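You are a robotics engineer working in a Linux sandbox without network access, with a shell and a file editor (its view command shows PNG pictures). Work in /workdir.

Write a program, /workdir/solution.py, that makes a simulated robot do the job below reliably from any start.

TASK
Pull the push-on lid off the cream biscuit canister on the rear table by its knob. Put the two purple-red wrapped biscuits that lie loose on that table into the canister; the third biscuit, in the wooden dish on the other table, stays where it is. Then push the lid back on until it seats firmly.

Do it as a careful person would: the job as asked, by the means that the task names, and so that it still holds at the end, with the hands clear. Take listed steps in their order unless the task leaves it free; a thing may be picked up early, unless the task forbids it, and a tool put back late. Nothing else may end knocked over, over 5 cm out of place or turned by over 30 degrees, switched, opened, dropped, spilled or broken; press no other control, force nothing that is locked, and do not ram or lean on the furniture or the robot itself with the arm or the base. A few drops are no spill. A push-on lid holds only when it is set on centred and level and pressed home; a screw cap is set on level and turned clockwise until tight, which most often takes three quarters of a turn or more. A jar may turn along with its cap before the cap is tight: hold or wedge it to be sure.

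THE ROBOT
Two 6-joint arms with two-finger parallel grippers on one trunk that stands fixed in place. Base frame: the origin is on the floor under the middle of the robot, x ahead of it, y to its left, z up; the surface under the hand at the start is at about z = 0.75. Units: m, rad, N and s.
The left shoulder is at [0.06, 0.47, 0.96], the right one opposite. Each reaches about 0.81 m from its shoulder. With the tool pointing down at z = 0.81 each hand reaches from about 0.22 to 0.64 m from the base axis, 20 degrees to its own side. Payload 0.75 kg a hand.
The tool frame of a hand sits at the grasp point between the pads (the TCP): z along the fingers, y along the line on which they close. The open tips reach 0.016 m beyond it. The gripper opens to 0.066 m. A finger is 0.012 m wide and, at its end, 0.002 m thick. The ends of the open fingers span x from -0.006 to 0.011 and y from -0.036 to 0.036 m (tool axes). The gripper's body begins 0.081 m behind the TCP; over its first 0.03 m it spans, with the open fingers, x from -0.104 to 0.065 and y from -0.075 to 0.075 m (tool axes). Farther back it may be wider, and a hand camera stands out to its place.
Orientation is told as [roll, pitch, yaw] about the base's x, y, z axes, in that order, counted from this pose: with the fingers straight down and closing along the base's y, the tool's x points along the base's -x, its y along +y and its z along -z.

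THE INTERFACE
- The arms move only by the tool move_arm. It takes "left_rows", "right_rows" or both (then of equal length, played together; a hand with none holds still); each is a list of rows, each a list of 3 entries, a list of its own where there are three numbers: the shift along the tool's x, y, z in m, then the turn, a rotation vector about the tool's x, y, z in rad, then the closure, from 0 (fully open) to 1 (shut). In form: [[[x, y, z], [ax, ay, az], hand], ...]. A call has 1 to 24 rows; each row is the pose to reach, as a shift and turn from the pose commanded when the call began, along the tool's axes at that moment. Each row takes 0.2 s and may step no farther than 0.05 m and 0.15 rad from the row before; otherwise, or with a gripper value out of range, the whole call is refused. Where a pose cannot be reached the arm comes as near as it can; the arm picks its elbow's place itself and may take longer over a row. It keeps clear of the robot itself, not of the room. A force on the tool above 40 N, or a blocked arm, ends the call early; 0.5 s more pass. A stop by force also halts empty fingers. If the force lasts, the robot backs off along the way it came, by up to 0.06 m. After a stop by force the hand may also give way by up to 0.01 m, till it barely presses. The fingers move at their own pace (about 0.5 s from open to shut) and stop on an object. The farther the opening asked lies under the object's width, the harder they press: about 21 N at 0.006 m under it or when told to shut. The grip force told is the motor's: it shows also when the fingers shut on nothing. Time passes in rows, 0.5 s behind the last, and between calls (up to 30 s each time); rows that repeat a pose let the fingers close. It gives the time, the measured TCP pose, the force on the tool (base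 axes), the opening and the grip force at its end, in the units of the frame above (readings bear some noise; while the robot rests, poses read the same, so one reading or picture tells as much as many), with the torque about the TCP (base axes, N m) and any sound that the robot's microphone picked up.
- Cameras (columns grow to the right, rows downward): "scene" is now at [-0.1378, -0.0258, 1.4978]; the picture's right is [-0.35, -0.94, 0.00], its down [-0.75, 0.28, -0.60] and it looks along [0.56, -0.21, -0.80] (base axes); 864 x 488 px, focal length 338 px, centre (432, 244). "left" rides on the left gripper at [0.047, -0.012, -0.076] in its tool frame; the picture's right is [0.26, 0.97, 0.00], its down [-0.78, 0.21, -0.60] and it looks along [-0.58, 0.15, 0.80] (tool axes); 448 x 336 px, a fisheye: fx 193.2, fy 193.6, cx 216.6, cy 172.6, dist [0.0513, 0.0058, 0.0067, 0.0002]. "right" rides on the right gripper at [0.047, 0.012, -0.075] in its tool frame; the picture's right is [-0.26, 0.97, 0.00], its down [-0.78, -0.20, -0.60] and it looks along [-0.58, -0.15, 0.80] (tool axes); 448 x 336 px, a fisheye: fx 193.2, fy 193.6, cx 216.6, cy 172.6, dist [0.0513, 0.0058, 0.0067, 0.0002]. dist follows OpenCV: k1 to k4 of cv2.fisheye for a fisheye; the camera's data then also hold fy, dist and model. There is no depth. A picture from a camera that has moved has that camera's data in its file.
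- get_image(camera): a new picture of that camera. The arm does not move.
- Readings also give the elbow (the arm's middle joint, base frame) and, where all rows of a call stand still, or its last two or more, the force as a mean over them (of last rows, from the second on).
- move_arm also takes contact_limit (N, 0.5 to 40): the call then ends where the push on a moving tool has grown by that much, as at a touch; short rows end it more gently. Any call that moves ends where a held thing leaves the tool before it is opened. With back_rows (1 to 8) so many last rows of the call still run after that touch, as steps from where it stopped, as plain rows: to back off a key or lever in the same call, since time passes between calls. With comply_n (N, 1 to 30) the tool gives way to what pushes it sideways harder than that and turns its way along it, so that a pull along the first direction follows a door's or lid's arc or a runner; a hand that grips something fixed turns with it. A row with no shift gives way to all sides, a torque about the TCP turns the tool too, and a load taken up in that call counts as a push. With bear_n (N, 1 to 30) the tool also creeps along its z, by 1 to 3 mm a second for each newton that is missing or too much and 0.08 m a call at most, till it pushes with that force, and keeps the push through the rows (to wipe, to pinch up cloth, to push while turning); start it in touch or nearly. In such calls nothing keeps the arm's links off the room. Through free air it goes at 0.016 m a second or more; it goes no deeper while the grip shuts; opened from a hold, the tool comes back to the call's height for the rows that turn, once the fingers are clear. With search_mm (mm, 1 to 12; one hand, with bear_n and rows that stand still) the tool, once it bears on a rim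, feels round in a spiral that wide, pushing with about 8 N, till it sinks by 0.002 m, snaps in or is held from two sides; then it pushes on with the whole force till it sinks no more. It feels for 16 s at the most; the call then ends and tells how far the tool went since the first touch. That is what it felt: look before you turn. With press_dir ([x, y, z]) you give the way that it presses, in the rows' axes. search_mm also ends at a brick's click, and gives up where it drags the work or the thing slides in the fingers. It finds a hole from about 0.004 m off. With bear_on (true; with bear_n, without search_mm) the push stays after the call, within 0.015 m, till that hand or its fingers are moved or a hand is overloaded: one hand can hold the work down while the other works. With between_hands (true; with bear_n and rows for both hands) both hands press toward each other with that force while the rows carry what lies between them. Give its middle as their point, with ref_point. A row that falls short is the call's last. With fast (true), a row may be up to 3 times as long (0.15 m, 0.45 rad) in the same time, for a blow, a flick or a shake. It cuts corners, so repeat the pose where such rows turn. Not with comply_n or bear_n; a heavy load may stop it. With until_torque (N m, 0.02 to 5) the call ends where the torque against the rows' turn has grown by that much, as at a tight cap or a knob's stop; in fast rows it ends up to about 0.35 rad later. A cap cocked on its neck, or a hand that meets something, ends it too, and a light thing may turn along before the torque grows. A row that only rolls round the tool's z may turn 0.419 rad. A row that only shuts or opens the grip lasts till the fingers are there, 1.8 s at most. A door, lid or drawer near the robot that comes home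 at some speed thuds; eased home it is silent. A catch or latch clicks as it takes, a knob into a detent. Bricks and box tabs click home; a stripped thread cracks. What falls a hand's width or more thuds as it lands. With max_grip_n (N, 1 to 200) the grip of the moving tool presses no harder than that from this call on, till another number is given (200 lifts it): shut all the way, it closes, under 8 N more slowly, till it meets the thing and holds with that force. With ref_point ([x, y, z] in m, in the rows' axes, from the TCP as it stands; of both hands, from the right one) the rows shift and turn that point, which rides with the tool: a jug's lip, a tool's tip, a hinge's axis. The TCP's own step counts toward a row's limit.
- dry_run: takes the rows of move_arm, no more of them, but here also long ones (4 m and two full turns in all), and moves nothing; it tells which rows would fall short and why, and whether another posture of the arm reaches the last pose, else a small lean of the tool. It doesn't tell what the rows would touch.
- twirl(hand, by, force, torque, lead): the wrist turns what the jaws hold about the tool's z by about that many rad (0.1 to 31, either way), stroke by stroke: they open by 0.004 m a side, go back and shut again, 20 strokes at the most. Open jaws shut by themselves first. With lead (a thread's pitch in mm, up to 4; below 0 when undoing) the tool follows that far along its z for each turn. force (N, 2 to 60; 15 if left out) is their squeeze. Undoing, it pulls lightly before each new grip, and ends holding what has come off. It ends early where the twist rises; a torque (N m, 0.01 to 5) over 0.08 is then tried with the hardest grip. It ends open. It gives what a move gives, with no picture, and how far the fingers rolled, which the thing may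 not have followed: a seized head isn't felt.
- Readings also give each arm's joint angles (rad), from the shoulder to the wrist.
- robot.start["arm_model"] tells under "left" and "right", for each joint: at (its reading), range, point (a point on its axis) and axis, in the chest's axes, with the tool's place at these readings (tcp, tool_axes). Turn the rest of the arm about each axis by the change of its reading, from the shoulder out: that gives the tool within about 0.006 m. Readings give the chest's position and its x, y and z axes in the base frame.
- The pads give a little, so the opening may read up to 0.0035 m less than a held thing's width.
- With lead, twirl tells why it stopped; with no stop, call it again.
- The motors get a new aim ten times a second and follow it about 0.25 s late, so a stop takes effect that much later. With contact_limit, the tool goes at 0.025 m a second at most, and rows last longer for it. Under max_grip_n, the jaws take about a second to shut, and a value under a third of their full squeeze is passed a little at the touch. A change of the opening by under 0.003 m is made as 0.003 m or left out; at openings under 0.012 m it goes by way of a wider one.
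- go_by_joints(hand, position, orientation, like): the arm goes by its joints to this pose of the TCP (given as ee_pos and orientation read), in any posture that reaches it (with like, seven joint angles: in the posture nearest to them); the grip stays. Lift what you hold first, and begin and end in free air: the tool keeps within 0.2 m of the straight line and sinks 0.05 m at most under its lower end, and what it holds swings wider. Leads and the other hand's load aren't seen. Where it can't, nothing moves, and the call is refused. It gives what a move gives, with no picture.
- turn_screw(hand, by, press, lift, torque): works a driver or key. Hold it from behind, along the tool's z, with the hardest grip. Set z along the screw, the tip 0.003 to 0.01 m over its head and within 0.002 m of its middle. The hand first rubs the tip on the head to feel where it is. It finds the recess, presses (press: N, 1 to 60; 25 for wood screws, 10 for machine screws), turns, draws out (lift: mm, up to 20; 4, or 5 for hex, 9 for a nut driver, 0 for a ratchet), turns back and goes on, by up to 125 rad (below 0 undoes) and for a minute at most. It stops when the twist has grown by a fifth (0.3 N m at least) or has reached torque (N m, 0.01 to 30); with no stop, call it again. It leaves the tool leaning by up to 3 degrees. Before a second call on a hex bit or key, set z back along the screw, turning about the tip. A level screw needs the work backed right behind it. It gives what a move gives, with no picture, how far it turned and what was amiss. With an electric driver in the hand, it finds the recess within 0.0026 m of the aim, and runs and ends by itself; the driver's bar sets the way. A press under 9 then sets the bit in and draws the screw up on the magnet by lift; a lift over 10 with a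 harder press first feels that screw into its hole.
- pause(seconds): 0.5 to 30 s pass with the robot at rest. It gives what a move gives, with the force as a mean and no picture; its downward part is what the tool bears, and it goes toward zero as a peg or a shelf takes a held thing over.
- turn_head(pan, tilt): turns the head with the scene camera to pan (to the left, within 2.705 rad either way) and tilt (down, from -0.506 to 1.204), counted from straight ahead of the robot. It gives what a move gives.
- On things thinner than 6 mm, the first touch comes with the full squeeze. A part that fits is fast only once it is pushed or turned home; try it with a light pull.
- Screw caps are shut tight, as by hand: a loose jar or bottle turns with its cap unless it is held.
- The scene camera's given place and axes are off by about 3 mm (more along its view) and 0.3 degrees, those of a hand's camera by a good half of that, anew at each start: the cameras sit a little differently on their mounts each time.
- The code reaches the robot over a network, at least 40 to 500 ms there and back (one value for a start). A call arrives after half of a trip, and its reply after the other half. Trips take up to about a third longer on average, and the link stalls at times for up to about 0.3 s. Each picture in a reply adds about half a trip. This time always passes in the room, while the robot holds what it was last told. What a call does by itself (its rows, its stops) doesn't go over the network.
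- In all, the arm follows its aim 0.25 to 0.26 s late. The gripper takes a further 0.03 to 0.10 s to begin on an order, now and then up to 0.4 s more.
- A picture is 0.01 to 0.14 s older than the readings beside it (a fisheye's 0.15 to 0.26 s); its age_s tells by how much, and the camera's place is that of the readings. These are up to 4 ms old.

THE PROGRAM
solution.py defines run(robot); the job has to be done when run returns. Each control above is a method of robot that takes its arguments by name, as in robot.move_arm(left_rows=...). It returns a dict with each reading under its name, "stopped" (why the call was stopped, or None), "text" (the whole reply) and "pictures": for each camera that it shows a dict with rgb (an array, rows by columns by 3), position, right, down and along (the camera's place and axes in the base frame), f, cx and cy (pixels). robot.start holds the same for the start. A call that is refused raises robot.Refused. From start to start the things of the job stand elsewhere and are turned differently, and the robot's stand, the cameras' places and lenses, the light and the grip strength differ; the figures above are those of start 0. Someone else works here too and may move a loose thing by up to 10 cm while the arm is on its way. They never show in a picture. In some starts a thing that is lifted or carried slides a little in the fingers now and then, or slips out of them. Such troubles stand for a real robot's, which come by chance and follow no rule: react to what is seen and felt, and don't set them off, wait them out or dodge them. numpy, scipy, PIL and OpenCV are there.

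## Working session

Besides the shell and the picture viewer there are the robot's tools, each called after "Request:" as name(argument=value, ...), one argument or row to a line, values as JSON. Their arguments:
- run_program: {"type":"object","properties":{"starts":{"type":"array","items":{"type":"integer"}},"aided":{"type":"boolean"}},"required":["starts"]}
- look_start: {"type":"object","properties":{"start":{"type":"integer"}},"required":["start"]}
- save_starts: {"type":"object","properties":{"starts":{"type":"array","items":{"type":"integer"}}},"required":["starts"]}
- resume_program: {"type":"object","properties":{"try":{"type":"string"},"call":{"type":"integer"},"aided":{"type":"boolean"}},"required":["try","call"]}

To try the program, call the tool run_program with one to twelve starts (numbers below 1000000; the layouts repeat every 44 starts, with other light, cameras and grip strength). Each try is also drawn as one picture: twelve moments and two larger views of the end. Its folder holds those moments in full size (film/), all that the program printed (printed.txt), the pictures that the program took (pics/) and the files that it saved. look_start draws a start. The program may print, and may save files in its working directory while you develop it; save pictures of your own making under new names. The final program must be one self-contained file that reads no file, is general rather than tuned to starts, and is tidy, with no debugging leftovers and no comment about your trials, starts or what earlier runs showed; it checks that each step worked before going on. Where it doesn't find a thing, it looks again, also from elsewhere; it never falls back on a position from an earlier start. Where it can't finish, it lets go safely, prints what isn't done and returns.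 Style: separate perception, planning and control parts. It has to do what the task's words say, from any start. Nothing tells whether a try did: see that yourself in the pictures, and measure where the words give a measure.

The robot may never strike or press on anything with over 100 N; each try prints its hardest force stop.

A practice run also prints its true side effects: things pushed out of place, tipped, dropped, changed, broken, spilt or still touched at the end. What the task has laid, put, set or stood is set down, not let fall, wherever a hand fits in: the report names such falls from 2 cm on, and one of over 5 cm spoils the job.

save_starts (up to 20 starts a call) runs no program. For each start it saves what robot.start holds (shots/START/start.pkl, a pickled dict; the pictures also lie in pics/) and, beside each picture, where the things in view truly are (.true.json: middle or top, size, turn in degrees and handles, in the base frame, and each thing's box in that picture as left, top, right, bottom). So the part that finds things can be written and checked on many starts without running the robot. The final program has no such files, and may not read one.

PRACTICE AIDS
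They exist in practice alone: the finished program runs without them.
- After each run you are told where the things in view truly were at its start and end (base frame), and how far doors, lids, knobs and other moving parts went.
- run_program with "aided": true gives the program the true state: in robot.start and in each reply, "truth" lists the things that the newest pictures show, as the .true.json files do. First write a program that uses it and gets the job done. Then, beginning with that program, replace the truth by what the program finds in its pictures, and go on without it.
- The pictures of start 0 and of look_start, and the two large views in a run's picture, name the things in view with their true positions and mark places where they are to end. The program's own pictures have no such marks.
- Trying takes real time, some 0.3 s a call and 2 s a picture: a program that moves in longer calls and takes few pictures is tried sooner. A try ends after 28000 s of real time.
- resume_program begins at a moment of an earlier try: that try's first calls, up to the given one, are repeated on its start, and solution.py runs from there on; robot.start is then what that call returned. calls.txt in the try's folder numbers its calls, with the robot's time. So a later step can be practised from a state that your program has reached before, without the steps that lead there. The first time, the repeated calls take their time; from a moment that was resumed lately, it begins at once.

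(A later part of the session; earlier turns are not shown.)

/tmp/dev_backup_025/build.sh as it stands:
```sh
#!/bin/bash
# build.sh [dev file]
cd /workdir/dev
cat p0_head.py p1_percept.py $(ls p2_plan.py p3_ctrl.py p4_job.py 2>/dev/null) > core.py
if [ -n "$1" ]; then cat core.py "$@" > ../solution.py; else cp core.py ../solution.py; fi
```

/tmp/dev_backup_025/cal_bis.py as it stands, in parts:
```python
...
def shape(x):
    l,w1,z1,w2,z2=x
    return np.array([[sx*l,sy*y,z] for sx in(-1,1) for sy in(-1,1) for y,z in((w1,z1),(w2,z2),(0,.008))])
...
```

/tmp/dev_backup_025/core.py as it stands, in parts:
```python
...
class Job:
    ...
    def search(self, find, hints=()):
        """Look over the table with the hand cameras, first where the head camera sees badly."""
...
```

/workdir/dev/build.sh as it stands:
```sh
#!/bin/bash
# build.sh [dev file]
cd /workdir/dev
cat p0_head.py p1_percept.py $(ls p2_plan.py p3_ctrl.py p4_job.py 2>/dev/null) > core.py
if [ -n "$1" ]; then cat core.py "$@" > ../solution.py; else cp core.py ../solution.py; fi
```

```bash
cd /workdir/dev && cat p3_ctrl.py
```

```text
# ======================================================================================
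# Control
# ======================================================================================

class Setback(Exception):
    """A step did not work out."""


class Link:
    """The robot and its newest readings."""

    def __init__(self, robot):
        self.robot = robot
        self.readings = robot.start
        self.sounds = ""

    def call(self, name, **arguments):
        try:
            reply = getattr(self.robot, name)(**arguments)
        except self.robot.Refused as refusal:
            raise Setback(f"{name} was refused ({refusal})") from refusal
        if "left_ee_pos" in reply:
            self.readings = reply
        self.sounds += str(reply.get("heard") or "")
        return reply

    def look(self, camera):
        return View(self.call("get_image", camera=camera)["pictures"][camera])


class Arm:
    """Moves one arm so that its readings, not merely its commands, arrive at a pose.

    A soft joint rests short of its aim by a sag and by its friction, which both grow with the
    weight that it bears. They are added to the aim, and so is the error that was left nearby.
    """

    SAG = np.array([0, -0.045, -0.0185, 0, -0.014, 0])                   # for each m of lever
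    LOAD_FRICTION = np.array([0, 0.0215, 0.006, 0, 0.005, 0])
    FRICTION = np.array([0.0024, 0.007, 0.005, 0.0025, 0.003, 0.0025])
    STIFFNESS = np.array([600, 300, 600, 100, 100, 100])                 # N m for each rad
    ROWS = 24
    PACE = 0.12                                                          # m a second

    def __init__(self, link, side):
        self.link, self.side = link, side
        self.mirror = np.array([1, 1, 1, 1, 1, 1] if side == "right" else [-1, 1, 1, -1, 1, -1])
        self.command = self.pose
        self.command_known = False
        self.closure = float(np.clip(1 - self.opening / FULL_OPENING, 0, 1))
        self.held = None         # the kind of thing in the fingers
        self.hold = None         # the tool in that thing's frame
        self.goal = None         # the pose that the hand is on its way to, or is working at
        self.trim = np.zeros(6)

    def _reading(self, name):
        return self.link.readings[f"{self.side}_{name}"]

    @property
    def pose(self):
        return Pose(self._reading("ee_pos"),
                    Rotation.from_euler("xyz", self._reading("orientation")).as_matrix() @ STRAIGHT_DOWN)

    @property
    def joints(self):
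        return solve_joints(self.side, self.pose)

    @property
    def opening(self):
        return self._reading("gripper_width")

    @property
    def load(self):
        """The held thing's points in the tool frame."""
        return self.hold.inverse().apply(self.held.shape) if self.held else NO_LOAD

    def _aim(self, joints, way=0.0):
        """The joint angles to ask for, so that joints that turn this way (-1 to 1) arrive here."""
        elbow, wrist, tool = arm_chain(self.side, joints)
        upper, fore, hand = np.diff([SHOULDERS[self.side], elbow, wrist, tool.p], axis=0) @ heading(joints[0])
        levers = np.array([0, 1.35 * upper + fore + 0.4 * hand, fore + 0.4 * hand, 0, hand, 0])
        return joints + self.trim + self.SAG * levers + way * (self.FRICTION + self.LOAD_FRICTION * np.abs(levers))

    def _aims(self, path):
        """The commanded poses that bring the joints along a path."""
        last = self.joints
        way = (solve_joints(self.side, self.command) - self._aim(last)) / (self._aim(last, 1) - self._aim(last))
        aims = []
        for joints in path:
            way = np.clip(np.clip(way, -1, 1) + (joints - last) / 0.002, -1, 1)
            self.trim *= np.exp(-np.abs(joints - last).max() / 0.4)
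            aims.append(tool_pose(self.side, self._aim(joints, way)))
            last = joints
        return aims

    def _send(self, aims, repeats):
        """Run through these commanded poses; returns why the robot stopped early, if it did."""
        poses = []
        for start, end in zip([self.command] + aims, aims):
            step = max(np.linalg.norm(end.p - start.p) / 0.048,
                       np.linalg.norm(turn_vector(start.R.T @ end.R)) / 0.145)
            poses += [start.towards(end, k / (int(step) + 1)) for k in range(1, int(step) + 2)]
        poses += [poses[-1]] * repeats
        for first in range(0, len(poses), self.ROWS):
            batch = poses[first:first + self.ROWS]
            steps = [self.command.inverse() @ pose for pose in batch]
            rows = [[step.p.tolist(), turn_vector(step.R).tolist(), self.closure] for step in steps]
            stopped = self.link.call("move_arm", **{f"{self.side}_rows": rows})["stopped"]
            if stopped:
                self.command, self.command_known = self.pose, False
                return stopped
            self.command = batch[-1]
        return None

    def _follow(self, path, free):
        stopped = self._send(self._aims(path), repeats=2)
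        if stopped and free:
            raise Setback(f"the {self.side} arm was stopped ({stopped})")
        if free:
            self.trim = np.clip(self.trim + 0.7 * (path[-1] - self.joints), -0.025, 0.025)
        return stopped

    def _anchor(self):
        """In free air: give an absolute command, since all other moves count from the last one.

        This also rights a wrist that has bent over backwards. If it is refused here, it can wait.
        """
        if self.command_known and self._reading("joint angles")[5] > 0:
            return
        joints = self.joints
        aim = tool_pose(self.side, self._aim(joints))
        with contextlib.suppress(Setback):
            self.link.call("go_by_joints", hand=self.side, position=aim.p.tolist(),
                           orientation=Rotation.from_matrix(aim.R @ STRAIGHT_DOWN).as_euler("xyz").tolist(),
                           like=np.insert(joints * self.mirror, 2, 0.0).tolist())
            self.command, self.command_known = aim, True

    def _check_reach(self, tool):
        if not can_be_steered(solve_joints(self.side, tool)):
            raise Setback(f"a pose is out of the {self.side} arm's reach")

    def _lines(self, targets, speed):
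        """Joint angles along straight lines through these poses."""
        path = []
        for start, end in zip((self.pose,) + targets, targets):
            turning = np.linalg.norm(turn_vector(start.R.T @ end.R))
            count = int(max(np.linalg.norm(end.p - start.p) / (0.2 * speed), turning / speed)) + 1
            path += [solve_joints(self.side, start.towards(end, k / count)) for k in range(1, count + 1)]
        return path

    def move(self, *targets, speed=PACE, free=True):
        """Go along straight lines through these poses. Unless `free`, the hand may touch things."""
        for target in targets:
            self._check_reach(target)
        return self._follow(self._lines(targets, speed), free)

    def settle(self, target, tolerance=0.0015, speed=PACE):
        """Go straight to a pose in free air and work off what error is left."""
        for _ in range(4):
            self.move(target, speed=speed)
            if np.linalg.norm(self.pose.p - target.p) < tolerance:
                break

    def relax(self):
        """Stop pushing on whatever the hand touches."""
        self._send([tool_pose(self.side, self._aim(self.joints))], repeats=1)

    def lower(self, start, depth, step=0.003):
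        """Go down from a pose in small steps until something holds the hand up; tells whether it did."""
        drag = None
        for sunk in np.linspace(0, depth, int(np.ceil(depth / step)) + 1)[1:]:
            stopped = self.move(start.raised(-sunk), speed=0.04, free=False)
            force = self._reading("wrist_force")[2]
            drag = drag or np.clip(force, 6, 12)
            if stopped or force > drag + 5 or self.pose.p[2] > start.p[2] - sunk + step + 0.004:
                self.relax()
                return True
        return False

    def touch_down(self, target):
        """Come down until the fingertips rest on something, which is expected at this pose."""
        above = target.raised(0.018)
        self.settle(above, speed=0.05)
        self.lower(above, 0.028, step=0.004)

    def push(self, force):
        """Push down on what the hand touches, with about this force and none to the side."""
        torques = joint_torques(self.side, self.joints, -force * UP)
        aim = tool_pose(self.side, self._aim(self.joints, np.clip(torques, -1, 1)) + torques / self.STIFFNESS)
        return self._send([self.command.towards(aim, share) for share in (0.25, 0.5, 0.75, 1.0)], repeats=2)

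    def rise(self):
        """Go up until the hand and its load are clear of everything on the table."""
        height = TRAVEL_Z - lowest(self.pose, self.load)
        if height > 0.02:
            targets = lifted(self.side, self.pose, min(height, 0.09)), aloft(self.side, self.pose, self.load)
            self._follow(self._lines(targets, self.PACE), free=True)

    def _travel(self, joints):
        self.rise()
        self._anchor()
        if np.abs(joints - self.joints).max() > 0.03:
            self._follow(travel_path(self.side, self.joints, joints, self.load), free=True)

    def go_over(self, tool):
        self.goal = tool
        over = aloft(self.side, tool, self.load)
        self._check_reach(over)
        self._travel(solve_joints(self.side, over))

    def park(self):
        self.goal = None
        self._travel(PARKED)

    def set_opening(self, opening):
        self.closure = float(np.clip(1 - opening / FULL_OPENING, 0, 1))
        self._send([self.command], repeats=2)

    def grip(self, hold, *kinds):
        """Shut the fingers on a thing; its width tells of which of these kinds it is."""
        self.set_opening(0.0)
        self.held, self.hold = min(kinds, key=lambda kind: abs(kind.width - self.opening)), hold
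        self.check_grip()

    def has_grip(self):
        return self.held is not None and -0.006 < self.opening - self.held.width < 0.012

    def check_grip(self):
        if not self.has_grip():
            raise Setback(f"the {self.side} hand does not hold what it should")

    def release(self, opening):
        self.held = self.hold = None
        self.set_opening(opening)

    def look(self, with_load=False):
        view = self.link.look(self.side)
        view.hide_fingers(self.pose, self.opening)
        if self.held and not with_load:
            view.hide(self.pose.apply(self.load), 6)
        return view

    def hide_in(self, view):
        """Mark the arm, the hand and the load as hidden in the head camera's view."""
        elbow, wrist, tool = arm_chain(self.side, self.joints)
        for ends in ((SHOULDERS[self.side], elbow), (elbow, wrist)):
            view.hide(np.vstack([end + box_points([-0.05] * 3, [0.05] * 3) for end in ends]))
        for part in filter(len, (HAND_BODY, finger_points(FULL_OPENING), self.load)):
            view.hide(tool.apply(part), 6)
```

```bash
cd /workdir/dev && cat p4_job.py; cat dwrap.py
```

```text
# ======================================================================================
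# The job
# ======================================================================================

BISCUIT_COUNT = 2
MOST_STEPS = 30
MOST_SETBACKS = 12
HEAD_POSES = ((0.0, 0.95), (0.25, 0.85), (-0.25, 1.05))
SEARCH_PLACES = [np.array([x, y, TABLE_Z]) for y in (0.3, 0.1, -0.1, -0.3) for x in (0.35, 0.6)]
MOST_DROOP = 0.32
PRESS_FORCES = (8, 15, 22, 29, 36)
FIRM_PRESS = 15


class Job:
    """Looks at the table, takes the step that is due, and looks again."""

    def __init__(self, robot):
        self.link = Link(robot)
        self.arms = {side: Arm(self.link, side) for side in SIDES}
        self.world = None
        self.found_lid = None            # what only a hand camera has shown
        self.found_biscuits = []
        self.mishaps = []
        self.stowed = 0
        self.lost_over_mouth = 0

    @property
    def lid_is_fast(self):
        """The lid pops as it comes off and snaps as it seats."""
        return self.link.sounds.rfind("snap") >= self.link.sounds.rfind("pop")

    @property
    def is_filled(self):
        return self.stowed >= BISCUIT_COUNT and not self.world.biscuits

    # ---- looking ----

    def look_round(self, around=None, least=CLEAR):
        """What the head camera shows of the table; the head turns if it does not see the canister."""
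        for arm in self.arms.values():
            arm.park()
        for pan, tilt in HEAD_POSES:
            if np.abs(np.subtract(self.link.readings["head pan, tilt"], (pan, tilt))).max() > 0.02:
                self.link.call("turn_head", pan=pan, tilt=tilt)
                self.link.call("pause", seconds=0.5)
            world = read_scene(self.link.look("scene"), around, least, self.found_lid, self.found_biscuits)
            if world:
                return world
        return None

    def survey(self):
        world = self.look_round() or self.look_round(self.search_canister(), FAINT)
        if world is None:
            raise Setback("the canister is not in sight")
        self.world = replace(world, mishaps=self.mishaps)
        self.stowed = max(min(self.stowed, BISCUIT_COUNT - len(world.biscuits)), 0)

    def look_from(self, side, pose):
        arm = self.take(side)
        arm.go_over(pose)
        arm.move(pose)
        return arm.look()

    def search_canister(self):
        """About where the hand cameras see the canister from high up; None if they do not."""
        for side in SIDES:
            mouth, lid = find_canister(self.look_from(side, overlook(side)), least=LIKELY)
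            if mouth or lid:
                return (mouth or lid).pose.p
        return None

    def search_table(self, find, hints=()):
        """Look for a thing with the hand cameras, first where the head camera sees badly."""
        def look_at(place):
            view = self.look_from(*lookout(place))
            view.hide(self.world.canister.apply(CAN_SHAPE))
            return find(view, place)

        for place in [*hints, self.world.canister.p + [0.12, 0, 0], *SEARCH_PLACES]:
            glimpse = look_at(place)
            if glimpse:
                closer = look_at(glimpse.pose.p)
                return max(filter(None, (glimpse, closer)), key=lambda sighting: sighting.support * sighting.seen)
        return None

    def search_biscuit(self):
        def find(view, place):
            return next(iter(find_biscuits(view, around=place, span=0.2)), None)

        sighting = self.search_table(find, self.world.hints[:3])
        if sighting:
            self.found_biscuits = [sighting.pose]
        elif self.lost_over_mouth:
            self.stowed, self.lost_over_mouth = self.stowed + 1, self.lost_over_mouth - 1
        else:
            raise Setback("a biscuit is not in sight")

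    def search_lid(self):
        self.found_lid = self.search_table(lambda view, place: find_lid(view, LID.rest_z, place, 0.15))
        if self.found_lid is None:
            raise Setback("the lid is not in sight")

    def check_canister(self):
        """Make sure with the head camera, as far as the arms let it see, that the canister has stayed."""
        view = self.link.look("scene")
        for arm in self.arms.values():
            arm.hide_in(view)
        known = self.world.canister
        sighting = fit_mouth(view, known, pose_doubt(view))
        if sighting.seen > 0.3 and (sighting.support < 0.5 or flat_distance(sighting.pose.p, known.p) > 0.005):
            raise Setback("the canister has moved")

    def sight(self, arm, thing, grip, find):
        """Find a thing anew with the hand's camera, from higher up if need be, as the arm's readings have it."""
        sighting = find(arm.look(), thing.p[2], thing.p)
        if sighting is None:
            arm.move(lifted(arm.side, arm.pose, 0.03))
            sighting = find(arm.look(), thing.p[2], thing.p)
        leeway = 0.03 + 0.1 * np.linalg.norm(thing.p - arm.pose.p)      # for the error of the readings
        if sighting is None or flat_distance(sighting.pose.p, thing.p) > leeway:
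            raise Setback("a thing is not where it was seen")
        return as_met(sighting.pose, arm.pose, grip)

    def sight_rim(self, arm, mouth, grip, least):
        """The mouth, corrected by the arc of it that shows between the fingers; None if none does."""
        expected = mouth.shifted(mouth.p - as_met(mouth, arm.pose, grip).p)
        sighting = fit_mouth_arc(arm.look(), expected)
        return as_met(sighting.pose, arm.pose, grip) if sighting.support > least else None

    def home_in(self, arm, thing, grip, heights, find):
        """Come down over a thing, sighting it from each of these heights over the grip."""
        arm.go_over(thing @ grip)
        for height in heights:
            arm.settle(lifted(arm.side, thing @ grip, height), tolerance=0.004)
            thing = self.sight(arm, thing, grip, find)
        return thing

    # ---- handling ----

    def take(self, side):
        """The arm on this side, with the other one out of its way."""
        for other in self.arms.values():
            if other.side != side:
                other.park()
        return self.arms[side]

    def put_down(self, arm, tool):
        arm.go_over(tool)
        arm.check_grip()
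        arm.move(lifted(arm.side, tool, 0.09), tool.raised(0.021))
        if not arm.lower(tool.raised(0.021), 0.051):
            raise Setback("the table was not felt")
        arm.release(arm.held.opening)
        arm.rise()

    def set_aside(self, arm):
        """After a setback: put down what the hand still holds."""
        rest = plan_rest(self.world, arm.side, arm.held, arm.hold)
        if rest is None:
            raise Setback("no place was found to put a thing down")
        self.put_down(arm, rest.tool)

    def pick_lid(self, grasp):
        arm = self.take(grasp.side)
        arm.set_opening(LID.opening)
        self.found_lid = None
        lid = self.home_in(arm, self.world.lid, grasp.tool, (0.07, 0.025), functools.partial(find_lid, least=LIKELY))
        target = lid @ grasp.tool
        arm.settle(target.raised(0.004), speed=0.04)
        arm.move(target, speed=0.02, free=False)
        arm.grip(lid.inverse() @ arm.pose, LID)
        start = arm.pose
        arm.move(start.raised(0.02), speed=0.015, free=False)
        if self.lid_is_fast:
            arm.lower(start.raised(0.02), 0.03)
            arm.release(LID.opening)
            raise Setback("the lid did not come off")
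        arm.move(start.raised(0.04), speed=0.04, free=False)
        arm.check_grip()
        return arm

    def open_canister(self):
        move = plan_opening(self.world)
        if move is None:
            raise Setback("no way was found to take the lid off")
        self.put_down(self.pick_lid(move.fetch), move.leave.tool)

    def pick_biscuit(self, biscuit, grasp):
        arm = self.take(grasp.side)
        arm.set_opening(BISCUIT.opening)
        arm.go_over(biscuit @ grasp.tool)
        self.check_canister()
        self.found_biscuits = []
        find = functools.partial(find_biscuit, yaw=biscuit.yaw)
        arm.touch_down(self.home_in(arm, biscuit, grasp.tool, (0.10, 0.035), find) @ grasp.tool)
        arm.grip(grasp.tool, BISCUIT, EDGEWISE_BISCUIT)
        arm.move(arm.pose.raised(0.03), speed=0.05, free=False)
        arm.check_grip()
        return arm

    def check_biscuit(self, arm):
        arm.check_grip()
        if measure_droop(arm.look(with_load=True), arm.held, arm.pose @ arm.hold.inverse()) > MOST_DROOP:
            raise Setback("the biscuit has turned in the fingers")

    def insert(self, arm, grip):
        """Hang the held biscuit into the canister and let it go."""
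        drawn_back = self.world.canister @ mouth_lookout(grip)
        arm.go_over(drawn_back)
        arm.move(drawn_back)
        self.check_biscuit(arm)
        mouth = self.sight(arm, self.world.canister, grip, find_mouth)
        arm.move((mouth @ grip).raised(HANGING_HEIGHT))
        mouth = self.sight_rim(arm, mouth, grip, LIKELY) or mouth
        entry = mouth @ mouth_entry(grip, arm.load)
        arm.settle(entry, tolerance=0.004)
        blocked = arm.lower(entry, HANGING_HEIGHT - 0.035, step=0.012)
        arm.check_grip()
        if not blocked:
            arm.move((mouth @ grip).raised(0.035), speed=0.05, free=False)
        mouth = self.sight_rim(arm, mouth, grip, FAINT)
        if mouth is None or (blocked and lowest(arm.pose, arm.load) > mouth.p[2] - 0.03):
            raise Setback("the biscuit does not hang in the canister")
        if not blocked:
            arm.lower((mouth @ grip).raised(0.035), 0.035, step=0.009)
        arm.release(RELEASE_OPENING)
        self.stowed += 1
        self.link.call("pause", seconds=0.5)
        arm.move(arm.pose.raised(0.05), speed=0.05, free=False)

    def move_biscuit(self):
        move = BiscuitPlanner(self.world).best_move()
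        if move is None:
            raise Setback("no way was found to take a biscuit")
        arm = self.pick_biscuit(move.biscuit, move.fetch)
        if move.insertion:
            self.insert(arm, move.insertion.tool)
        else:
            self.put_down(arm, move.place @ move.fetch.tool)

    def close_canister(self):
        """The lid will hide the mouth, so the empty hand finds it first, in the same posture."""
        move = plan_closing(self.world)
        if move is None:
            raise Setback("no way was found to put the lid on")
        arm, grip = self.take(move.leave.side), move.leave.tool
        arm.set_opening(FULL_OPENING)
        mouth = self.home_in(arm, self.world.canister, grip, (0.07, 0.012), find_mouth)
        self.pick_lid(move.fetch)
        self.hook_lid(arm, mouth, grip)
        self.press_lid(arm)

    def measure_hold(self, arm, azimuth):
        """See how the lid sits in the fingers; short of the canister, its edge shows against the table."""
        arm.check_grip()
        sighting = fit_held_lid(arm.look(with_load=True), arm.pose @ arm.hold.inverse())
        if sighting.support < 0.3:
            raise Setback("the lid does not sit in the fingers as it should")
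        arm.hold = facing(sighting.pose.inverse() @ arm.pose, azimuth)

    def hook_lid(self, arm, mouth, grip):
        """Hook the lid's near edge over the rim, draw it against the wall, and lay the lid level."""
        azimuth = azimuth_of(grip)
        arm.go_over(lid_approach(mouth, grip)[0])
        self.check_canister()
        self.measure_hold(arm, azimuth)
        over = mouth @ dipped_lid(azimuth, *OVER_THE_RIM)
        arm.move((over @ arm.hold).raised(0.015))
        arm.settle(over @ arm.hold, speed=0.03)
        stages = [mouth @ dipped_lid(azimuth, *stage) @ arm.hold for stage in HOOKING]
        arm.move(*stages, speed=0.02, free=False)
        arm.check_grip()
        touched = arm.lower(stages[-1], 0.018)
        height = arm.pose.p[2] - (mouth @ arm.hold).p[2]
        if not (self.lid_is_fast or (touched and -0.006 < height < 0.008)):
            raise Setback("the lid did not slip over the rim")

    def press_lid(self, arm):
        """With the knob loose between the fingers, their tips press the lid home."""
        arm.release(LID.width + 0.006)
        for force in PRESS_FORCES:
            was_fast = self.lid_is_fast
            if arm.push(force) or (was_fast and force >= FIRM_PRESS):
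                break
        arm.relax()
        arm.set_opening(LID.opening)
        arm.move(arm.pose.raised(0.04), speed=0.05, free=False)
        if not self.lid_is_fast:
            raise Setback("the lid did not snap home")

    # ---- deciding ----

    def note_losses(self):
        """Open a hand that has lost what it held."""
        for arm in self.arms.values():
            if arm.held and not arm.has_grip():
                if arm.held is not LID and flat_distance(arm.pose.p, self.world.canister.p) < 0.15:
                    self.lost_over_mouth += 1
                arm.release(RELEASE_OPENING)

    def step(self):
        """Take the step that is due; tells whether the job is done."""
        self.note_losses()
        self.survey()
        holder = next((arm for arm in self.arms.values() if arm.held), None)
        if holder:
            self.set_aside(holder)
        elif not self.world.is_open:
            if self.is_filled and self.lid_is_fast:
                return True
            self.open_canister()
        elif self.world.biscuits:
            self.move_biscuit()
        elif not self.is_filled:
            self.search_biscuit()
        elif self.world.lid is None:
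            self.search_lid()
        else:
            self.close_canister()
        return False

    def note_mishap(self):
        self.mishaps += [(arm.side, arm.goal) for arm in self.arms.values() if arm.goal]

    def wind_up(self):
        """Leave the hands empty and clear, as far as that can be done."""
        for _ in range(3):
            try:
                self.note_losses()
                for arm in self.arms.values():
                    if arm.held:
                        self.set_aside(arm)
                    arm.park()
                return
            except Setback:
                self.note_mishap()

    def shortfall(self):
        """What is not done, in words."""
        left_out = max(BISCUIT_COUNT - self.stowed, 0)
        biscuits = f"{left_out} of the biscuits did not get into the canister, and " if left_out else ""
        return biscuits + "the lid has not been pushed home over both biscuits"


def run(robot):
    job = Job(robot)
    setbacks = 0
    for _ in range(MOST_STEPS):
        try:
            if job.step():
                print("Done: both biscuits are in the canister, and the lid has snapped home.")
                return
        except Setback as setback:
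            print(f"Setback: {setback}.")
            job.note_mishap()
            setbacks += 1
            if setbacks >= MOST_SETBACKS:
                break
    job.wind_up()
    print(f"Not done: {job.shortfall()}.")
# ---------------- development wrapper ----------------
import pickle, time, traceback
np.set_printoptions(precision=4, suppress=True, linewidth=170)
class Logged:
    def __init__(s, robot):
        s._r = robot; s.start = robot.start; s.Refused = robot.Refused; s.log = [('start', {}, robot.start)]; s.last = robot.start
    def __getattr__(s, name):
        def f(**k):
            r = getattr(s._r, name)(**k)
            s.log.append((name, k, r))
            if 'truth' in r: s.last = r
            if r.get('stopped') or r.get('heard'): note(name, 'stopped:', r.get('stopped'), 'heard:', r.get('heard'))
            return r
        return f
    def save(s):
        pickle.dump(s.log, open('log.pkl', 'wb'))
        pickle.dump(LAGS, open('lags.pkl', 'wb'))
        open('notes.txt', 'w').write('\n'.join(NOTES) + '\n')
LAGS = []; NOTES = []; ROBOT = None
def note(*a): NOTES.append(f'{len(ROBOT.log) - 1:3d} ' + ' '.join(map(str, a)))
def mm(v): return np.round(np.asarray(v) * 1000, 1)
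def truth(name):
    return [t for t in ROBOT.last.get('truth', []) if t['name'] == name]
def tstate():
    return ' '.join(f"{t['name'][:3]}{t['centre']}t{t['tilt']}" for n in ('biscuit canister', 'lid', 'wrapped biscuit') for t in truth(n) if t['centre'][0] < .9)
def rel(az=0.0):
    c, l = truth('biscuit canister'), truth('lid')
    if not (c and l): return 'unseen ' + tstate()
    d = rot_z(-az) @ (np.array(l[0]['centre']) - c[0]['centre'] - [0, 0, .076])
    return f"lid{mm(d).round()} t{l[0]['tilt']} can{c[0]['centre']} t{c[0]['tilt']}"
_follow0 = Arm._follow
def _follow1(self, path, free, **o):
    st = self.joints; way = np.sign(path[-1] - (path[-2] if len(path) > 1 else st))
    r = _follow0(self, path, free, **o)
    if self.command_known:
        LAGS.append(dict(i=len(ROBOT.log) - 1, side=self.side, free=free, start=st, target=path[-1], cmd=solve_joints(self.side, self.command), meas=self.joints, way=way, n=len(path),
                         wrench=np.r_[self._reading('wrist_force'), self._reading('ft_torque')], err=self.pose.p - tool_pose(self.side, path[-1]).p))
    return r
Arm._follow = _follow1
def spy(owner, name, show=None):
    f = getattr(owner, name) if owner else globals()[name]
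    def g(*a, **k):
        if not show: note('>', name, tstate())
        r = f(*a, **k)
        if show: note(name, show(r, *a))
        return r
    setattr(owner, name, g) if owner else globals().__setitem__(name, g)
def sg(s): return 'None' if s is None else f'{s.pose.p} tilt{np.degrees(s.pose.axis[:2]).round(1)} yaw{np.degrees(s.pose.yaw):.0f} sup{s.support:.2f} seen{s.seen:.2f}'
spy(None, 'find_lid', lambda r, v, *a: ('S ' if v.fisheye is None else 'H ') + sg(r))
spy(None, 'find_mouth', lambda r, v, *a: ('S ' if v.fisheye is None else 'H ') + sg(r))
spy(None, 'find_biscuits', lambda r, v, *a: ('S ' if v.fisheye is None else 'H ') + ' | '.join(map(sg, r)))
spy(Arm, 'lower', lambda r, s, st, *a: f'{r} sunk {mm(st.p - s.pose.p)} {rel() if s.held is LID and s.pose.p[2] > .87 else tstate()}')
spy(None, 'fit_held_lid', lambda r, v, g: f'{sg(r)} d{mm(r.pose.p - g.p)} {np.degrees(angle_between(r.pose.axis, g.axis)):.1f}')
spy(Arm, 'push', lambda r, s, f: f"{f} {s._reading('wrist_force')} {rel()}")
spy(Arm, 'grip', lambda r, s, *a: f'{s.opening} {tstate()}')
for n in ('open_canister', 'pick_biscuit', 'sweep_biscuit', 'insert', 'put_down', 'search', 'close_canister', 'survey', 'set_aside', 'hook_lid'):
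    if hasattr(Job, n): spy(Job, n)
spy(None, 'fit_mouth_arc', lambda r, v, g: f'{sg(r)} d{mm(r.pose.p - g.p)}')
spy(None, 'measure_droop', lambda r, *a: f'{np.degrees(r):.0f}')
_init0 = Setback.__init__
def _init1(self, *a): note('SETBACK', *a); _init0(self, *a)
Setback.__init__ = _init1
main = globals().get('run')
def run(robot):
    global ROBOT
    ROBOT = robot = Logged(robot)
    try:
        main(robot)
    except Exception:
        print(traceback.format_exc()[-900:])
    finally:
        print('END', rel(), [t['centre'] for t in truth('wrapped biscuit') if t['centre'][0] < .9])
        robot.save()
```

```bash
cd /workdir/dev && ./build.sh && cd .. && python3 -m pyflakes solution.py 2>&1 | head; python3 - <<'E'
import ast,re,collections
src=open('/workdir/solution.py').read()
t=ast.parse(src)
names=collections.Counter(re.findall(r'[A-Za-z_][A-Za-z_0-9]*',src))
defs=[]
for n in ast.walk(t):
    if isinstance(n,(ast.FunctionDef,ast.ClassDef)): defs.append(n.name)
    elif isinstance(n,ast.Assign):
        for x in n.targets:
            for y in ast.walk(x):
                if isinstance(y,ast.Name): defs.append(y.id)
                if isinstance(y,ast.Attribute): defs.append(y.attr)
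    elif isinstance(n,(ast.Import,ast.ImportFrom)):
        for a in n.names: defs.append(a.asname or a.name)
print('once only:',sorted({d for d in defs if names[d]<2}))
print('long:',[i+1 for i,l in enumerate(src.split('\n')) if len(l)>120])
print('words:',[(i+1,l) for i,l in enumerate(src.split('\n')) if re.search(r'sweep|truth|start \d|debug|open\(|pickle|TODO|trial',l,re.I)])
print('triple blank', [m.start() for m in re.finditer(r'\n\n\n\n',src)])
print(len(src.split('\n')))
E
grep -n -B3 -A3 '^# =====' solution.py | head -90
```

```text
python3.13: No module named pyflakes
once only: ['__matmul__']
long: []
words: []
triple blank []
1657
13-from scipy import ndimage
14-from scipy.spatial.transform import Rotation
15-
16:# ======================================================================================
17-# Geometry: poses and the shapes of the things and of the hand
18:# ======================================================================================
19-
20-UP = np.array([0.0, 0.0, 1.0])
21-TABLE_Z = 0.75
--
194-    return np.vstack(points)
195-
196-
197:# ======================================================================================
198-# Perception
199:# ======================================================================================
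200-
201-CLEAR, LIKELY, FAINT = 0.67, 0.55, 0.42      # shares of an outline that a picture has to bear out
202-
--
631-    return World(canister, bool(mouth), lid and lid.pose, biscuits, hints, TableMap(view, behind_canister))
632-
633-
634:# ======================================================================================
635-# Planning
636:# ======================================================================================
637-
638-SIDES = ("left", "right")
639-SHOULDERS = {"left": np.array([0.06, 0.47, 0.96]), "right": np.array([0.06, -0.47, 0.96])}
--
1042-    return side, Pose([spot[0], spot[1], TRAVEL_Z + 0.03], hand_attitude(azimuth, 0.1))
1043-
1044-
1045:# ======================================================================================
1046-# Control
1047:# ======================================================================================
1048-
1049-class Setback(Exception):
1050-    """A step did not work out."""
--
1293-            view.hide(tool.apply(part), 6)
1294-
1295-
1296:# ======================================================================================
1297-# The job
1298:# ======================================================================================
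1299-
1300-BISCUIT_COUNT = 2
1301-MOST_STEPS = 30
```

Request:
run_program(
  starts=[132,133,134,137,139,140,141,143,144,145,146,147],
  aided=false,
)

```text
start 132: the program ran to its end; ended at 318 s after 172 calls; force stops 0; side effects: none; picture: runs/040_start132/film.png
truly, at the start (base frame, m): biscuit canister middle [0.333, 0.039, 0.817], turned 61.0 degrees; wrapped biscuit middle [0.313, -0.195, 0.758], turned -47.0 degrees; wrapped biscuit middle [0.356, 0.191, 0.758], turned -179.0 degrees; lid middle [0.333, 0.039, 0.893], turned 61.0 degrees; coffee cup middle [0.453, -0.133, 0.783], turned -55.0 degrees; saucer middle [0.446, -0.123, 0.76], turned 90.0 degrees; glasses case lid middle [0.438, -0.278, 0.779], turned to -0.0 degrees (shut 0.0, open 95.0); glasses case middle [0.438, -0.278, 0.759], turned 114.0 degrees
truly, at the end (base frame, m): biscuit canister middle [0.333, 0.039, 0.817], turned 61.0 degrees; wrapped biscuit middle [0.327, 0.038, 0.791], turned -94.0 degrees; wrapped biscuit middle [0.333, 0.039, 0.769], turned -16.0 degrees; plastic wrapping film middle [0.458, 0.48, 0.754], its own corners [[0.619, 0.426, 0.758], [0.542, 0.63, 0.754], [0.304, 0.524, 0.762], [0.375, 0.371, 0.782]], 90% lying open; glasses case lid middle [0.438, -0.278, 0.779], turned to -0.0 degrees (shut 0.0, open 95.0); glasses case middle [0.438, -0.278, 0.759], turned 114.0 degrees
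truly, parts that move: glasses case lid turns from 0 (shut) to 95 (open) degrees: -0 at the start, -0 to -0 on the way, -0 at the end
Done: both biscuits are in the canister, and the lid has snapped home.

start 133: the program ran to its end; ended at 268 s after 167 calls; force stops 0; side effects: none; picture: runs/040_start133/film.png
truly, at the start (base frame, m): biscuit canister middle [0.357, 0.026, 0.817], turned -76.0 degrees; wrapped biscuit middle [0.273, -0.167, 0.758], turned 87.0 degrees; wrapped biscuit middle [0.467, 0.143, 0.758], turned 33.0 degrees; lid middle [0.357, 0.026, 0.893], turned -76.0 degrees
truly, at the end (base frame, m): biscuit canister middle [0.356, 0.027, 0.817], turned -80.0 degrees; wrapped biscuit middle [0.356, 0.027, 0.77], turned -93.0 degrees; wrapped biscuit middle [0.351, 0.022, 0.793], turned -27.0 degrees; plastic wrapping film middle [0.508, 0.43, 0.754], its own corners [[0.67, 0.376, 0.758], [0.592, 0.579, 0.754], [0.354, 0.474, 0.762], [0.425, 0.321, 0.782]], 90% lying open; glasses case lid middle [0.575, -0.328, 0.779], turned to -0.0 degrees (shut 0.0, open 95.0)
truly, parts that move: glasses case lid turns from 0 (shut) to 95 (open) degrees: -0 at the start, -0 to -0 on the way, -0 at the end
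Done: both biscuits are in the canister, and the lid has snapped home.

start 134: the program ran to its end; ended at 316 s after 204 calls; force stops 0; side effects: none; picture: runs/040_start134/film.png
truly, at the start (base frame, m): biscuit canister middle [0.432, -0.034, 0.817], turned 93.0 degrees; wrapped biscuit middle [0.375, -0.182, 0.758], turned 40.0 degrees; wrapped biscuit middle [0.359, 0.114, 0.758], turned 167.0 degrees; lid middle [0.432, -0.034, 0.893], turned 93.0 degrees; coffee cup middle [0.59, -0.183, 0.783], turned -55.0 degrees
truly, at the end (base frame, m): biscuit canister middle [0.432, -0.034, 0.817], turned 92.0 degrees; plastic wrapping film middle [0.558, 0.43, 0.754], its own corners [[0.72, 0.376, 0.758], [0.642, 0.579, 0.754], [0.404, 0.474, 0.762], [0.475, 0.321, 0.782]], 90% lying open; glasses case lid middle [0.574, -0.328, 0.779], turned to -0.0 degrees (shut 0.0, open 95.0)
truly, parts that move: glasses case lid turns from 0 (shut) to 95 (open) degrees: -0 at the start, -0 to -0 on the way, -0 at the end
Done: both biscuits are in the canister, and the lid has snapped home.

start 137: the program ran to its end; ended at 324 s after 209 calls; force stops 0; side effects: none; picture: runs/040_start137/film.png
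truly, at the start (base frame, m): biscuit canister middle [0.531, 0.191, 0.817], turned 132.0 degrees; wrapped biscuit middle [0.392, -0.045, 0.758], turned 65.0 degrees; wrapped biscuit middle [0.454, 0.365, 0.758], turned -30.0 degrees; lid middle [0.531, 0.191, 0.893], turned 132.0 degrees; coffee cup middle [0.598, -0.01, 0.783], turned -55.0 degrees; saucer middle [0.591, 0.0, 0.76], turned 90.0 degrees; glasses case lid middle [0.583, -0.155, 0.779], turned to -0.0 degrees (shut 0.0, open 95.0)
truly, at the end (base frame, m): biscuit canister middle [0.53, 0.192, 0.817], turned 132.0 degrees; plastic wrapping film middle [0.458, 0.53, 0.754], its own corners [[0.62, 0.476, 0.758], [0.542, 0.679, 0.754], [0.304, 0.574, 0.762], [0.375, 0.421, 0.782]], 90% lying open; lid middle [0.53, 0.192, 0.893], turned 132.0 degrees
truly, parts that move: glasses case lid turns from 0 (shut) to 95 (open) degrees: -0 at the start, -0 to -0 on the way, -0 at the end
Done: both biscuits are in the canister, and the lid has snapped home.

start 139: the program ran to its end; ended at 256 s after 167 calls; force stops 0; side effects: none; picture: runs/040_start139/film.png
truly, at the start (base frame, m): biscuit canister middle [0.431, 0.036, 0.817], turned -60.0 degrees; wrapped biscuit middle [0.353, -0.133, 0.758], turned 118.0 degrees; wrapped biscuit middle [0.353, 0.173, 0.758], turned 156.0 degrees; lid middle [0.431, 0.036, 0.893], turned -60.0 degrees
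truly, at the end (base frame, m): biscuit canister middle [0.431, 0.036, 0.817], turned -60.0 degrees; plastic wrapping film middle [0.508, 0.48, 0.754], its own corners [[0.669, 0.426, 0.758], [0.592, 0.63, 0.754], [0.354, 0.524, 0.762], [0.425, 0.371, 0.782]], 90% lying open
truly, parts that move: glasses case lid turns from 0 (shut) to 95 (open) degrees: -0 at the start, -0 to -0 on the way, -0 at the end
Done: both biscuits are in the canister, and the lid has snapped home.

start 140: the program ran to its end; ended at 387 s after 236 calls; force stops 0; side effects: none; picture: runs/040_start140/film.png
truly, at the start (base frame, m): biscuit canister middle [0.379, 0.121, 0.817], turned -121.0 degrees; wrapped biscuit middle [0.344, -0.116, 0.758], turned -81.0 degrees; wrapped biscuit middle [0.387, 0.291, 0.758], turned 134.0 degrees; lid middle [0.379, 0.121, 0.893], turned -121.0 degrees; coffee cup middle [0.454, -0.083, 0.783], turned -55.0 degrees; saucer middle [0.447, -0.073, 0.76], turned 90.0 degrees; glasses case lid middle [0.439, -0.228, 0.779], turned to -0.0 degrees (shut 0.0, open 95.0); glasses case middle [0.439, -0.228, 0.759], turned 114.0 degrees
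truly, at the end (base frame, m): biscuit canister middle [0.377, 0.122, 0.817], turned -121.0 degrees; plastic wrapping film middle [0.458, 0.53, 0.754], its own corners [[0.62, 0.476, 0.758], [0.542, 0.679, 0.754], [0.304, 0.574, 0.762], [0.375, 0.421, 0.782]], 90% lying open; lid middle [0.377, 0.122, 0.892], turned -122.0 degrees
truly, parts that move: glasses case lid turns from 0 (shut) to 95 (open) degrees: -0 at the start, -0 to -0 on the way, -0 at the end
Done: both biscuits are in the canister, and the lid has snapped home.

start 141: the program ran to its end; ended at 308 s after 200 calls; force stops 0; side effects: none; picture: runs/040_start141/film.png
truly, at the start (base frame, m): biscuit canister middle [0.541, -0.133, 0.817], turned -164.0 degrees; wrapped biscuit middle [0.407, -0.156, 0.758], turned 98.0 degrees; wrapped biscuit middle [0.521, 0.066, 0.758], turned 53.0 degrees; lid middle [0.541, -0.133, 0.893], turned -164.0 degrees
truly, at the end (base frame, m): biscuit canister middle [0.54, -0.133, 0.817], turned -165.0 degrees; wrapped biscuit middle [0.539, -0.133, 0.77], turned -114.0 degrees; wrapped biscuit middle [0.541, -0.134, 0.787], turned -110.0 degrees; plastic wrapping film middle [0.458, 0.48, 0.754], its own corners [[0.62, 0.426, 0.758], [0.542, 0.629, 0.754], [0.304, 0.524, 0.762], [0.375, 0.371, 0.782]], 90% lying open; glasses case lid middle [0.583, -0.436, 0.779], turned to -0.0 degrees (shut 0.0, open 95.0); glasses case middle [0.583, -0.436, 0.759], turned 114.0 degrees
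truly, parts that move: glasses case lid turns from 0 (shut) to 95 (open) degrees: -0 at the start, -0 to -0 on the way, -0 at the end
Done: both biscuits are in the canister, and the lid has snapped home.

start 143: the program ran to its end; ended at 300 s after 171 calls; force stops 0; side effects: none; picture: runs/040_start143/film.png
truly, at the start (base frame, m): biscuit canister middle [0.474, 0.036, 0.817], turned -109.0 degrees; wrapped biscuit middle [0.425, -0.201, 0.758], turned -66.0 degrees; wrapped biscuit middle [0.495, 0.201, 0.758], turned 107.0 degrees; lid middle [0.474, 0.036, 0.893], turned -109.0 degrees; coffee cup middle [0.613, -0.133, 0.783], turned -55.0 degrees
truly, at the end (base frame, m): biscuit canister middle [0.473, 0.037, 0.817], turned -108.0 degrees; plastic wrapping film middle [0.508, 0.48, 0.754], its own corners [[0.67, 0.426, 0.758], [0.592, 0.629, 0.754], [0.354, 0.524, 0.762], [0.425, 0.371, 0.782]], 90% lying open
truly, parts that move: glasses case lid turns from 0 (shut) to 95 (open) degrees: -0 at the start, -0 to -0 on the way, -0 at the end
Done: both biscuits are in the canister, and the lid has snapped home.

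start 144: the program ran to its end; ended at 355 s after 207 calls; force stops 0; side effects: none; picture: runs/040_start144/film.png
truly, at the start (base frame, m): biscuit canister middle [0.621, -0.115, 0.817], turned -179.0 degrees; wrapped biscuit middle [0.454, -0.284, 0.758], turned -11.0 degrees; wrapped biscuit middle [0.593, 0.098, 0.758], turned 139.0 degrees; lid middle [0.621, -0.115, 0.893], turned -179.0 degrees
truly, at the end (base frame, m): biscuit canister middle [0.621, -0.115, 0.817], turned -178.0 degrees; wrapped biscuit middle [0.622, -0.115, 0.787], turned 43.0 degrees; plastic wrapping film middle [0.558, 0.48, 0.754], its own corners [[0.72, 0.426, 0.758], [0.642, 0.629, 0.754], [0.404, 0.524, 0.762], [0.475, 0.371, 0.782]], 90% lying open
truly, parts that move: glasses case lid turns from 0 (shut) to 95 (open) degrees: -0 at the start, -0 to -0 on the way, -0 at the end
Done: both biscuits are in the canister, and the lid has snapped home.

start 145: the program ran to its end; ended at 277 s after 172 calls; force stops 0; side effects: none; picture: runs/040_start145/film.png
truly, at the start (base frame, m): biscuit canister middle [0.413, 0.005, 0.817], turned -120.0 degrees; wrapped biscuit middle [0.291, -0.175, 0.758], turned 100.0 degrees; wrapped biscuit middle [0.375, 0.164, 0.758], turned 98.0 degrees; lid middle [0.413, 0.005, 0.893], turned -120.0 degrees; coffee cup middle [0.491, -0.183, 0.783], turned -55.0 degrees; saucer middle [0.484, -0.173, 0.76], turned 90.0 degrees; glasses case lid middle [0.475, -0.328, 0.779], turned to -0.0 degrees (shut 0.0, open 95.0)
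truly, at the end (base frame, m): biscuit canister middle [0.413, 0.004, 0.817], turned -120.0 degrees; wrapped biscuit middle [0.414, 0.004, 0.769], turned -94.0 degrees; wrapped biscuit middle [0.404, -0.006, 0.792], turned -27.0 degrees; glasses case lid middle [0.475, -0.328, 0.779], turned to -0.0 degrees (shut 0.0, open 95.0); plastic wrapping film middle [0.508, 0.43, 0.754], its own corners [[0.67, 0.376, 0.758], [0.592, 0.579, 0.754], [0.354, 0.474, 0.762], [0.425, 0.321, 0.782]], 90% lying open; glasses case middle [0.475, -0.328, 0.759], turned 114.0 degrees
truly, parts that move: glasses case lid turns from 0 (shut) to 95 (open) degrees: -0 at the start, -0 to -0 on the way, -0 at the end
Done: both biscuits are in the canister, and the lid has snapped home.

start 146: the program ran to its end; ended at 276 s after 165 calls; force stops 0; side effects: none; picture: runs/040_start146/film.png
truly, at the start (base frame, m): biscuit canister middle [0.551, -0.176, 0.817], turned 172.0 degrees; wrapped biscuit middle [0.465, -0.298, 0.758], turned 92.0 degrees; wrapped biscuit middle [0.435, -0.017, 0.758], turned 179.0 degrees; lid middle [0.551, -0.176, 0.893], turned 172.0 degrees
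truly, at the end (base frame, m): biscuit canister middle [0.551, -0.176, 0.817], turned 171.0 degrees; wrapped biscuit middle [0.551, -0.176, 0.77], turned -112.0 degrees; wrapped biscuit middle [0.55, -0.176, 0.786], turned 67.0 degrees; lid middle [0.551, -0.176, 0.893], turned 173.0 degrees; plastic wrapping film middle [0.558, 0.43, 0.754], its own corners [[0.72, 0.376, 0.758], [0.642, 0.579, 0.754], [0.404, 0.474, 0.762], [0.475, 0.321, 0.782]], 90% lying open
truly, parts that move: glasses case lid turns from 0 (shut) to 95 (open) degrees: -0 at the start, -0 to -0 on the way, -0 at the end
Done: both biscuits are in the canister, and the lid has snapped home.

start 147: the program ran to its end; ended at 268 s after 176 calls; force stops 0; side effects: none; picture: runs/040_start147/film.png
truly, at the start (base frame, m): biscuit canister middle [0.47, 0.006, 0.817], turned 57.0 degrees; wrapped biscuit middle [0.41, -0.15, 0.758], turned 96.0 degrees; wrapped biscuit middle [0.35, 0.147, 0.758], turned -163.0 degrees; lid middle [0.47, 0.006, 0.893], turned 57.0 degrees
truly, at the end (base frame, m): biscuit canister middle [0.47, 0.006, 0.817], turned 57.0 degrees; plastic wrapping film middle [0.508, 0.48, 0.754], its own corners [[0.669, 0.426, 0.758], [0.592, 0.63, 0.754], [0.354, 0.524, 0.762], [0.425, 0.371, 0.782]], 90% lying open
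truly, parts that move: glasses case lid turns from 0 (shut) to 95 (open) degrees: -0 at the start, -0 to -0 on the way, -0 at the end
Done: both biscuits are in the canister, and the lid has snapped home.
```

```bash
cd /workdir && ls runs/040_start139 runs/040_start139/film runs/040_start139/pics | head -70
```

```text
runs/040_start139:
calls.txt
film
film.png
pics
printed.txt
solution.py

runs/040_start139/film:
00_0s.png
01_23s.png
02_42s.png
03_63s.png
04_79s.png
05_99s.png
06_124s.png
07_137s.png
08_173s.png
09_206s.png
10_229s.png
11_256s.png

runs/040_start139/pics:
000_left.json
000_left.png
000_right.json
000_right.png
000_scene.json
000_scene.png
008_scene.json
008_scene.png
013_left.json
013_left.png
015_left.json
015_left.png
043_scene.json
043_scene.png
047_scene.json
047_scene.png
049_right.json
049_right.png
051_right.json
051_right.png
070_right.json
070_right.png
071_right.json
071_right.png
074_right.json
074_right.png
087_right.json
087_right.png
100_scene.json
100_scene.png
103_scene.json
103_scene.png
105_left.json
105_left.png
107_left.json
107_left.png
126_left.json
126_left.png
127_left.json
127_left.png
129_left.json
129_left.png
142_left.json
142_left.png
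155_scene.json
155_scene.png
159_left.json
```

View /workdir/runs/040_start139/film.png

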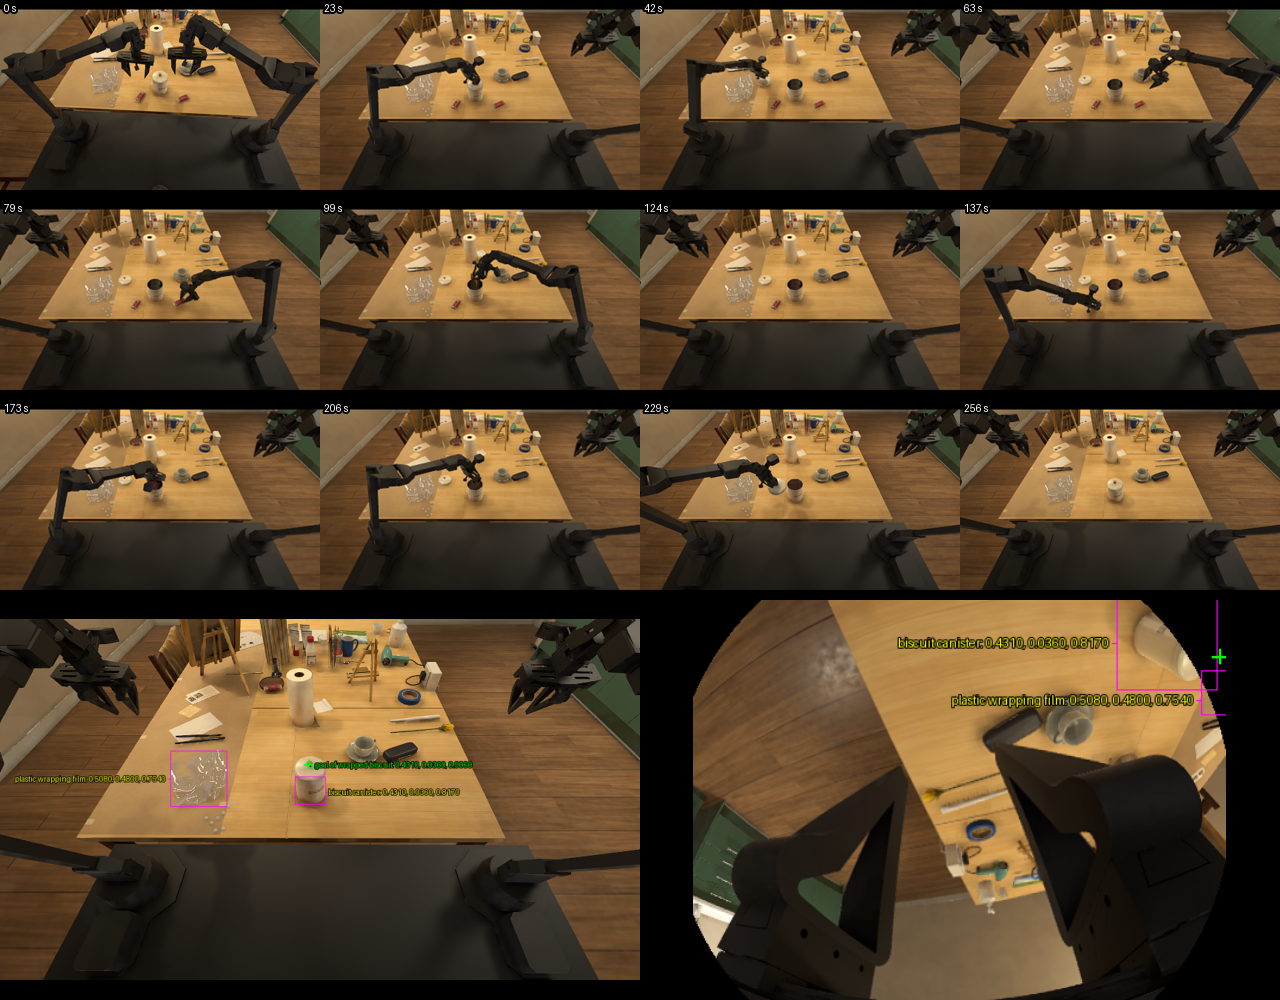

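```bash
cd /workdir && cat runs/040_start139/calls.txt | tail -50 | cut -c1-120 | grep -n -i image; cat > dev/m_end.py <<'E'
import sys,glob,json,re,cv2,numpy as np
run=sys.argv[1]
tiles=[]
for d in sorted(glob.glob(f'/workdir/runs/{run}_start*'),key=lambda s:int(s.split('start')[-1])):
    sc=sorted(glob.glob(d+'/pics/*_scene.png'))
    im=cv2.imread(sc[-1]); h,w=im.shape[:2]
    t=cv2.resize(im[110:330,270:620],None,fx=1.2,fy=1.2,interpolation=cv2.INTER_CUBIC)
    cv2.putText(t,d.split('start')[-1],(4,20),0,0.7,(0,255,0),2)
    tiles.append(t)
while len(tiles)%3: tiles.append(np.zeros_like(tiles[0]))
cv2.imwrite(f'/tmp/end_{run}.png',np.vstack([np.hstack(tiles[i:i+3]) for i in range(0,len(tiles),3)]))
E
python3 dev/m_end.py 040; grep -h . runs/040_*/printed.txt | sort | uniq -c
```

```text
1:118 173.5 s get_image
12:129 195.2 s get_image
16:133 204.0 s get_image
18:135 205.7 s get_image
23:140 213.9 s get_image
25:142 215.3 s get_image
33:150 228.8 s get_image
34:151 228.9 s get_image
50:167 256.4 s get_image
     12 Done: both biscuits are in the canister, and the lid has snapped home.
```

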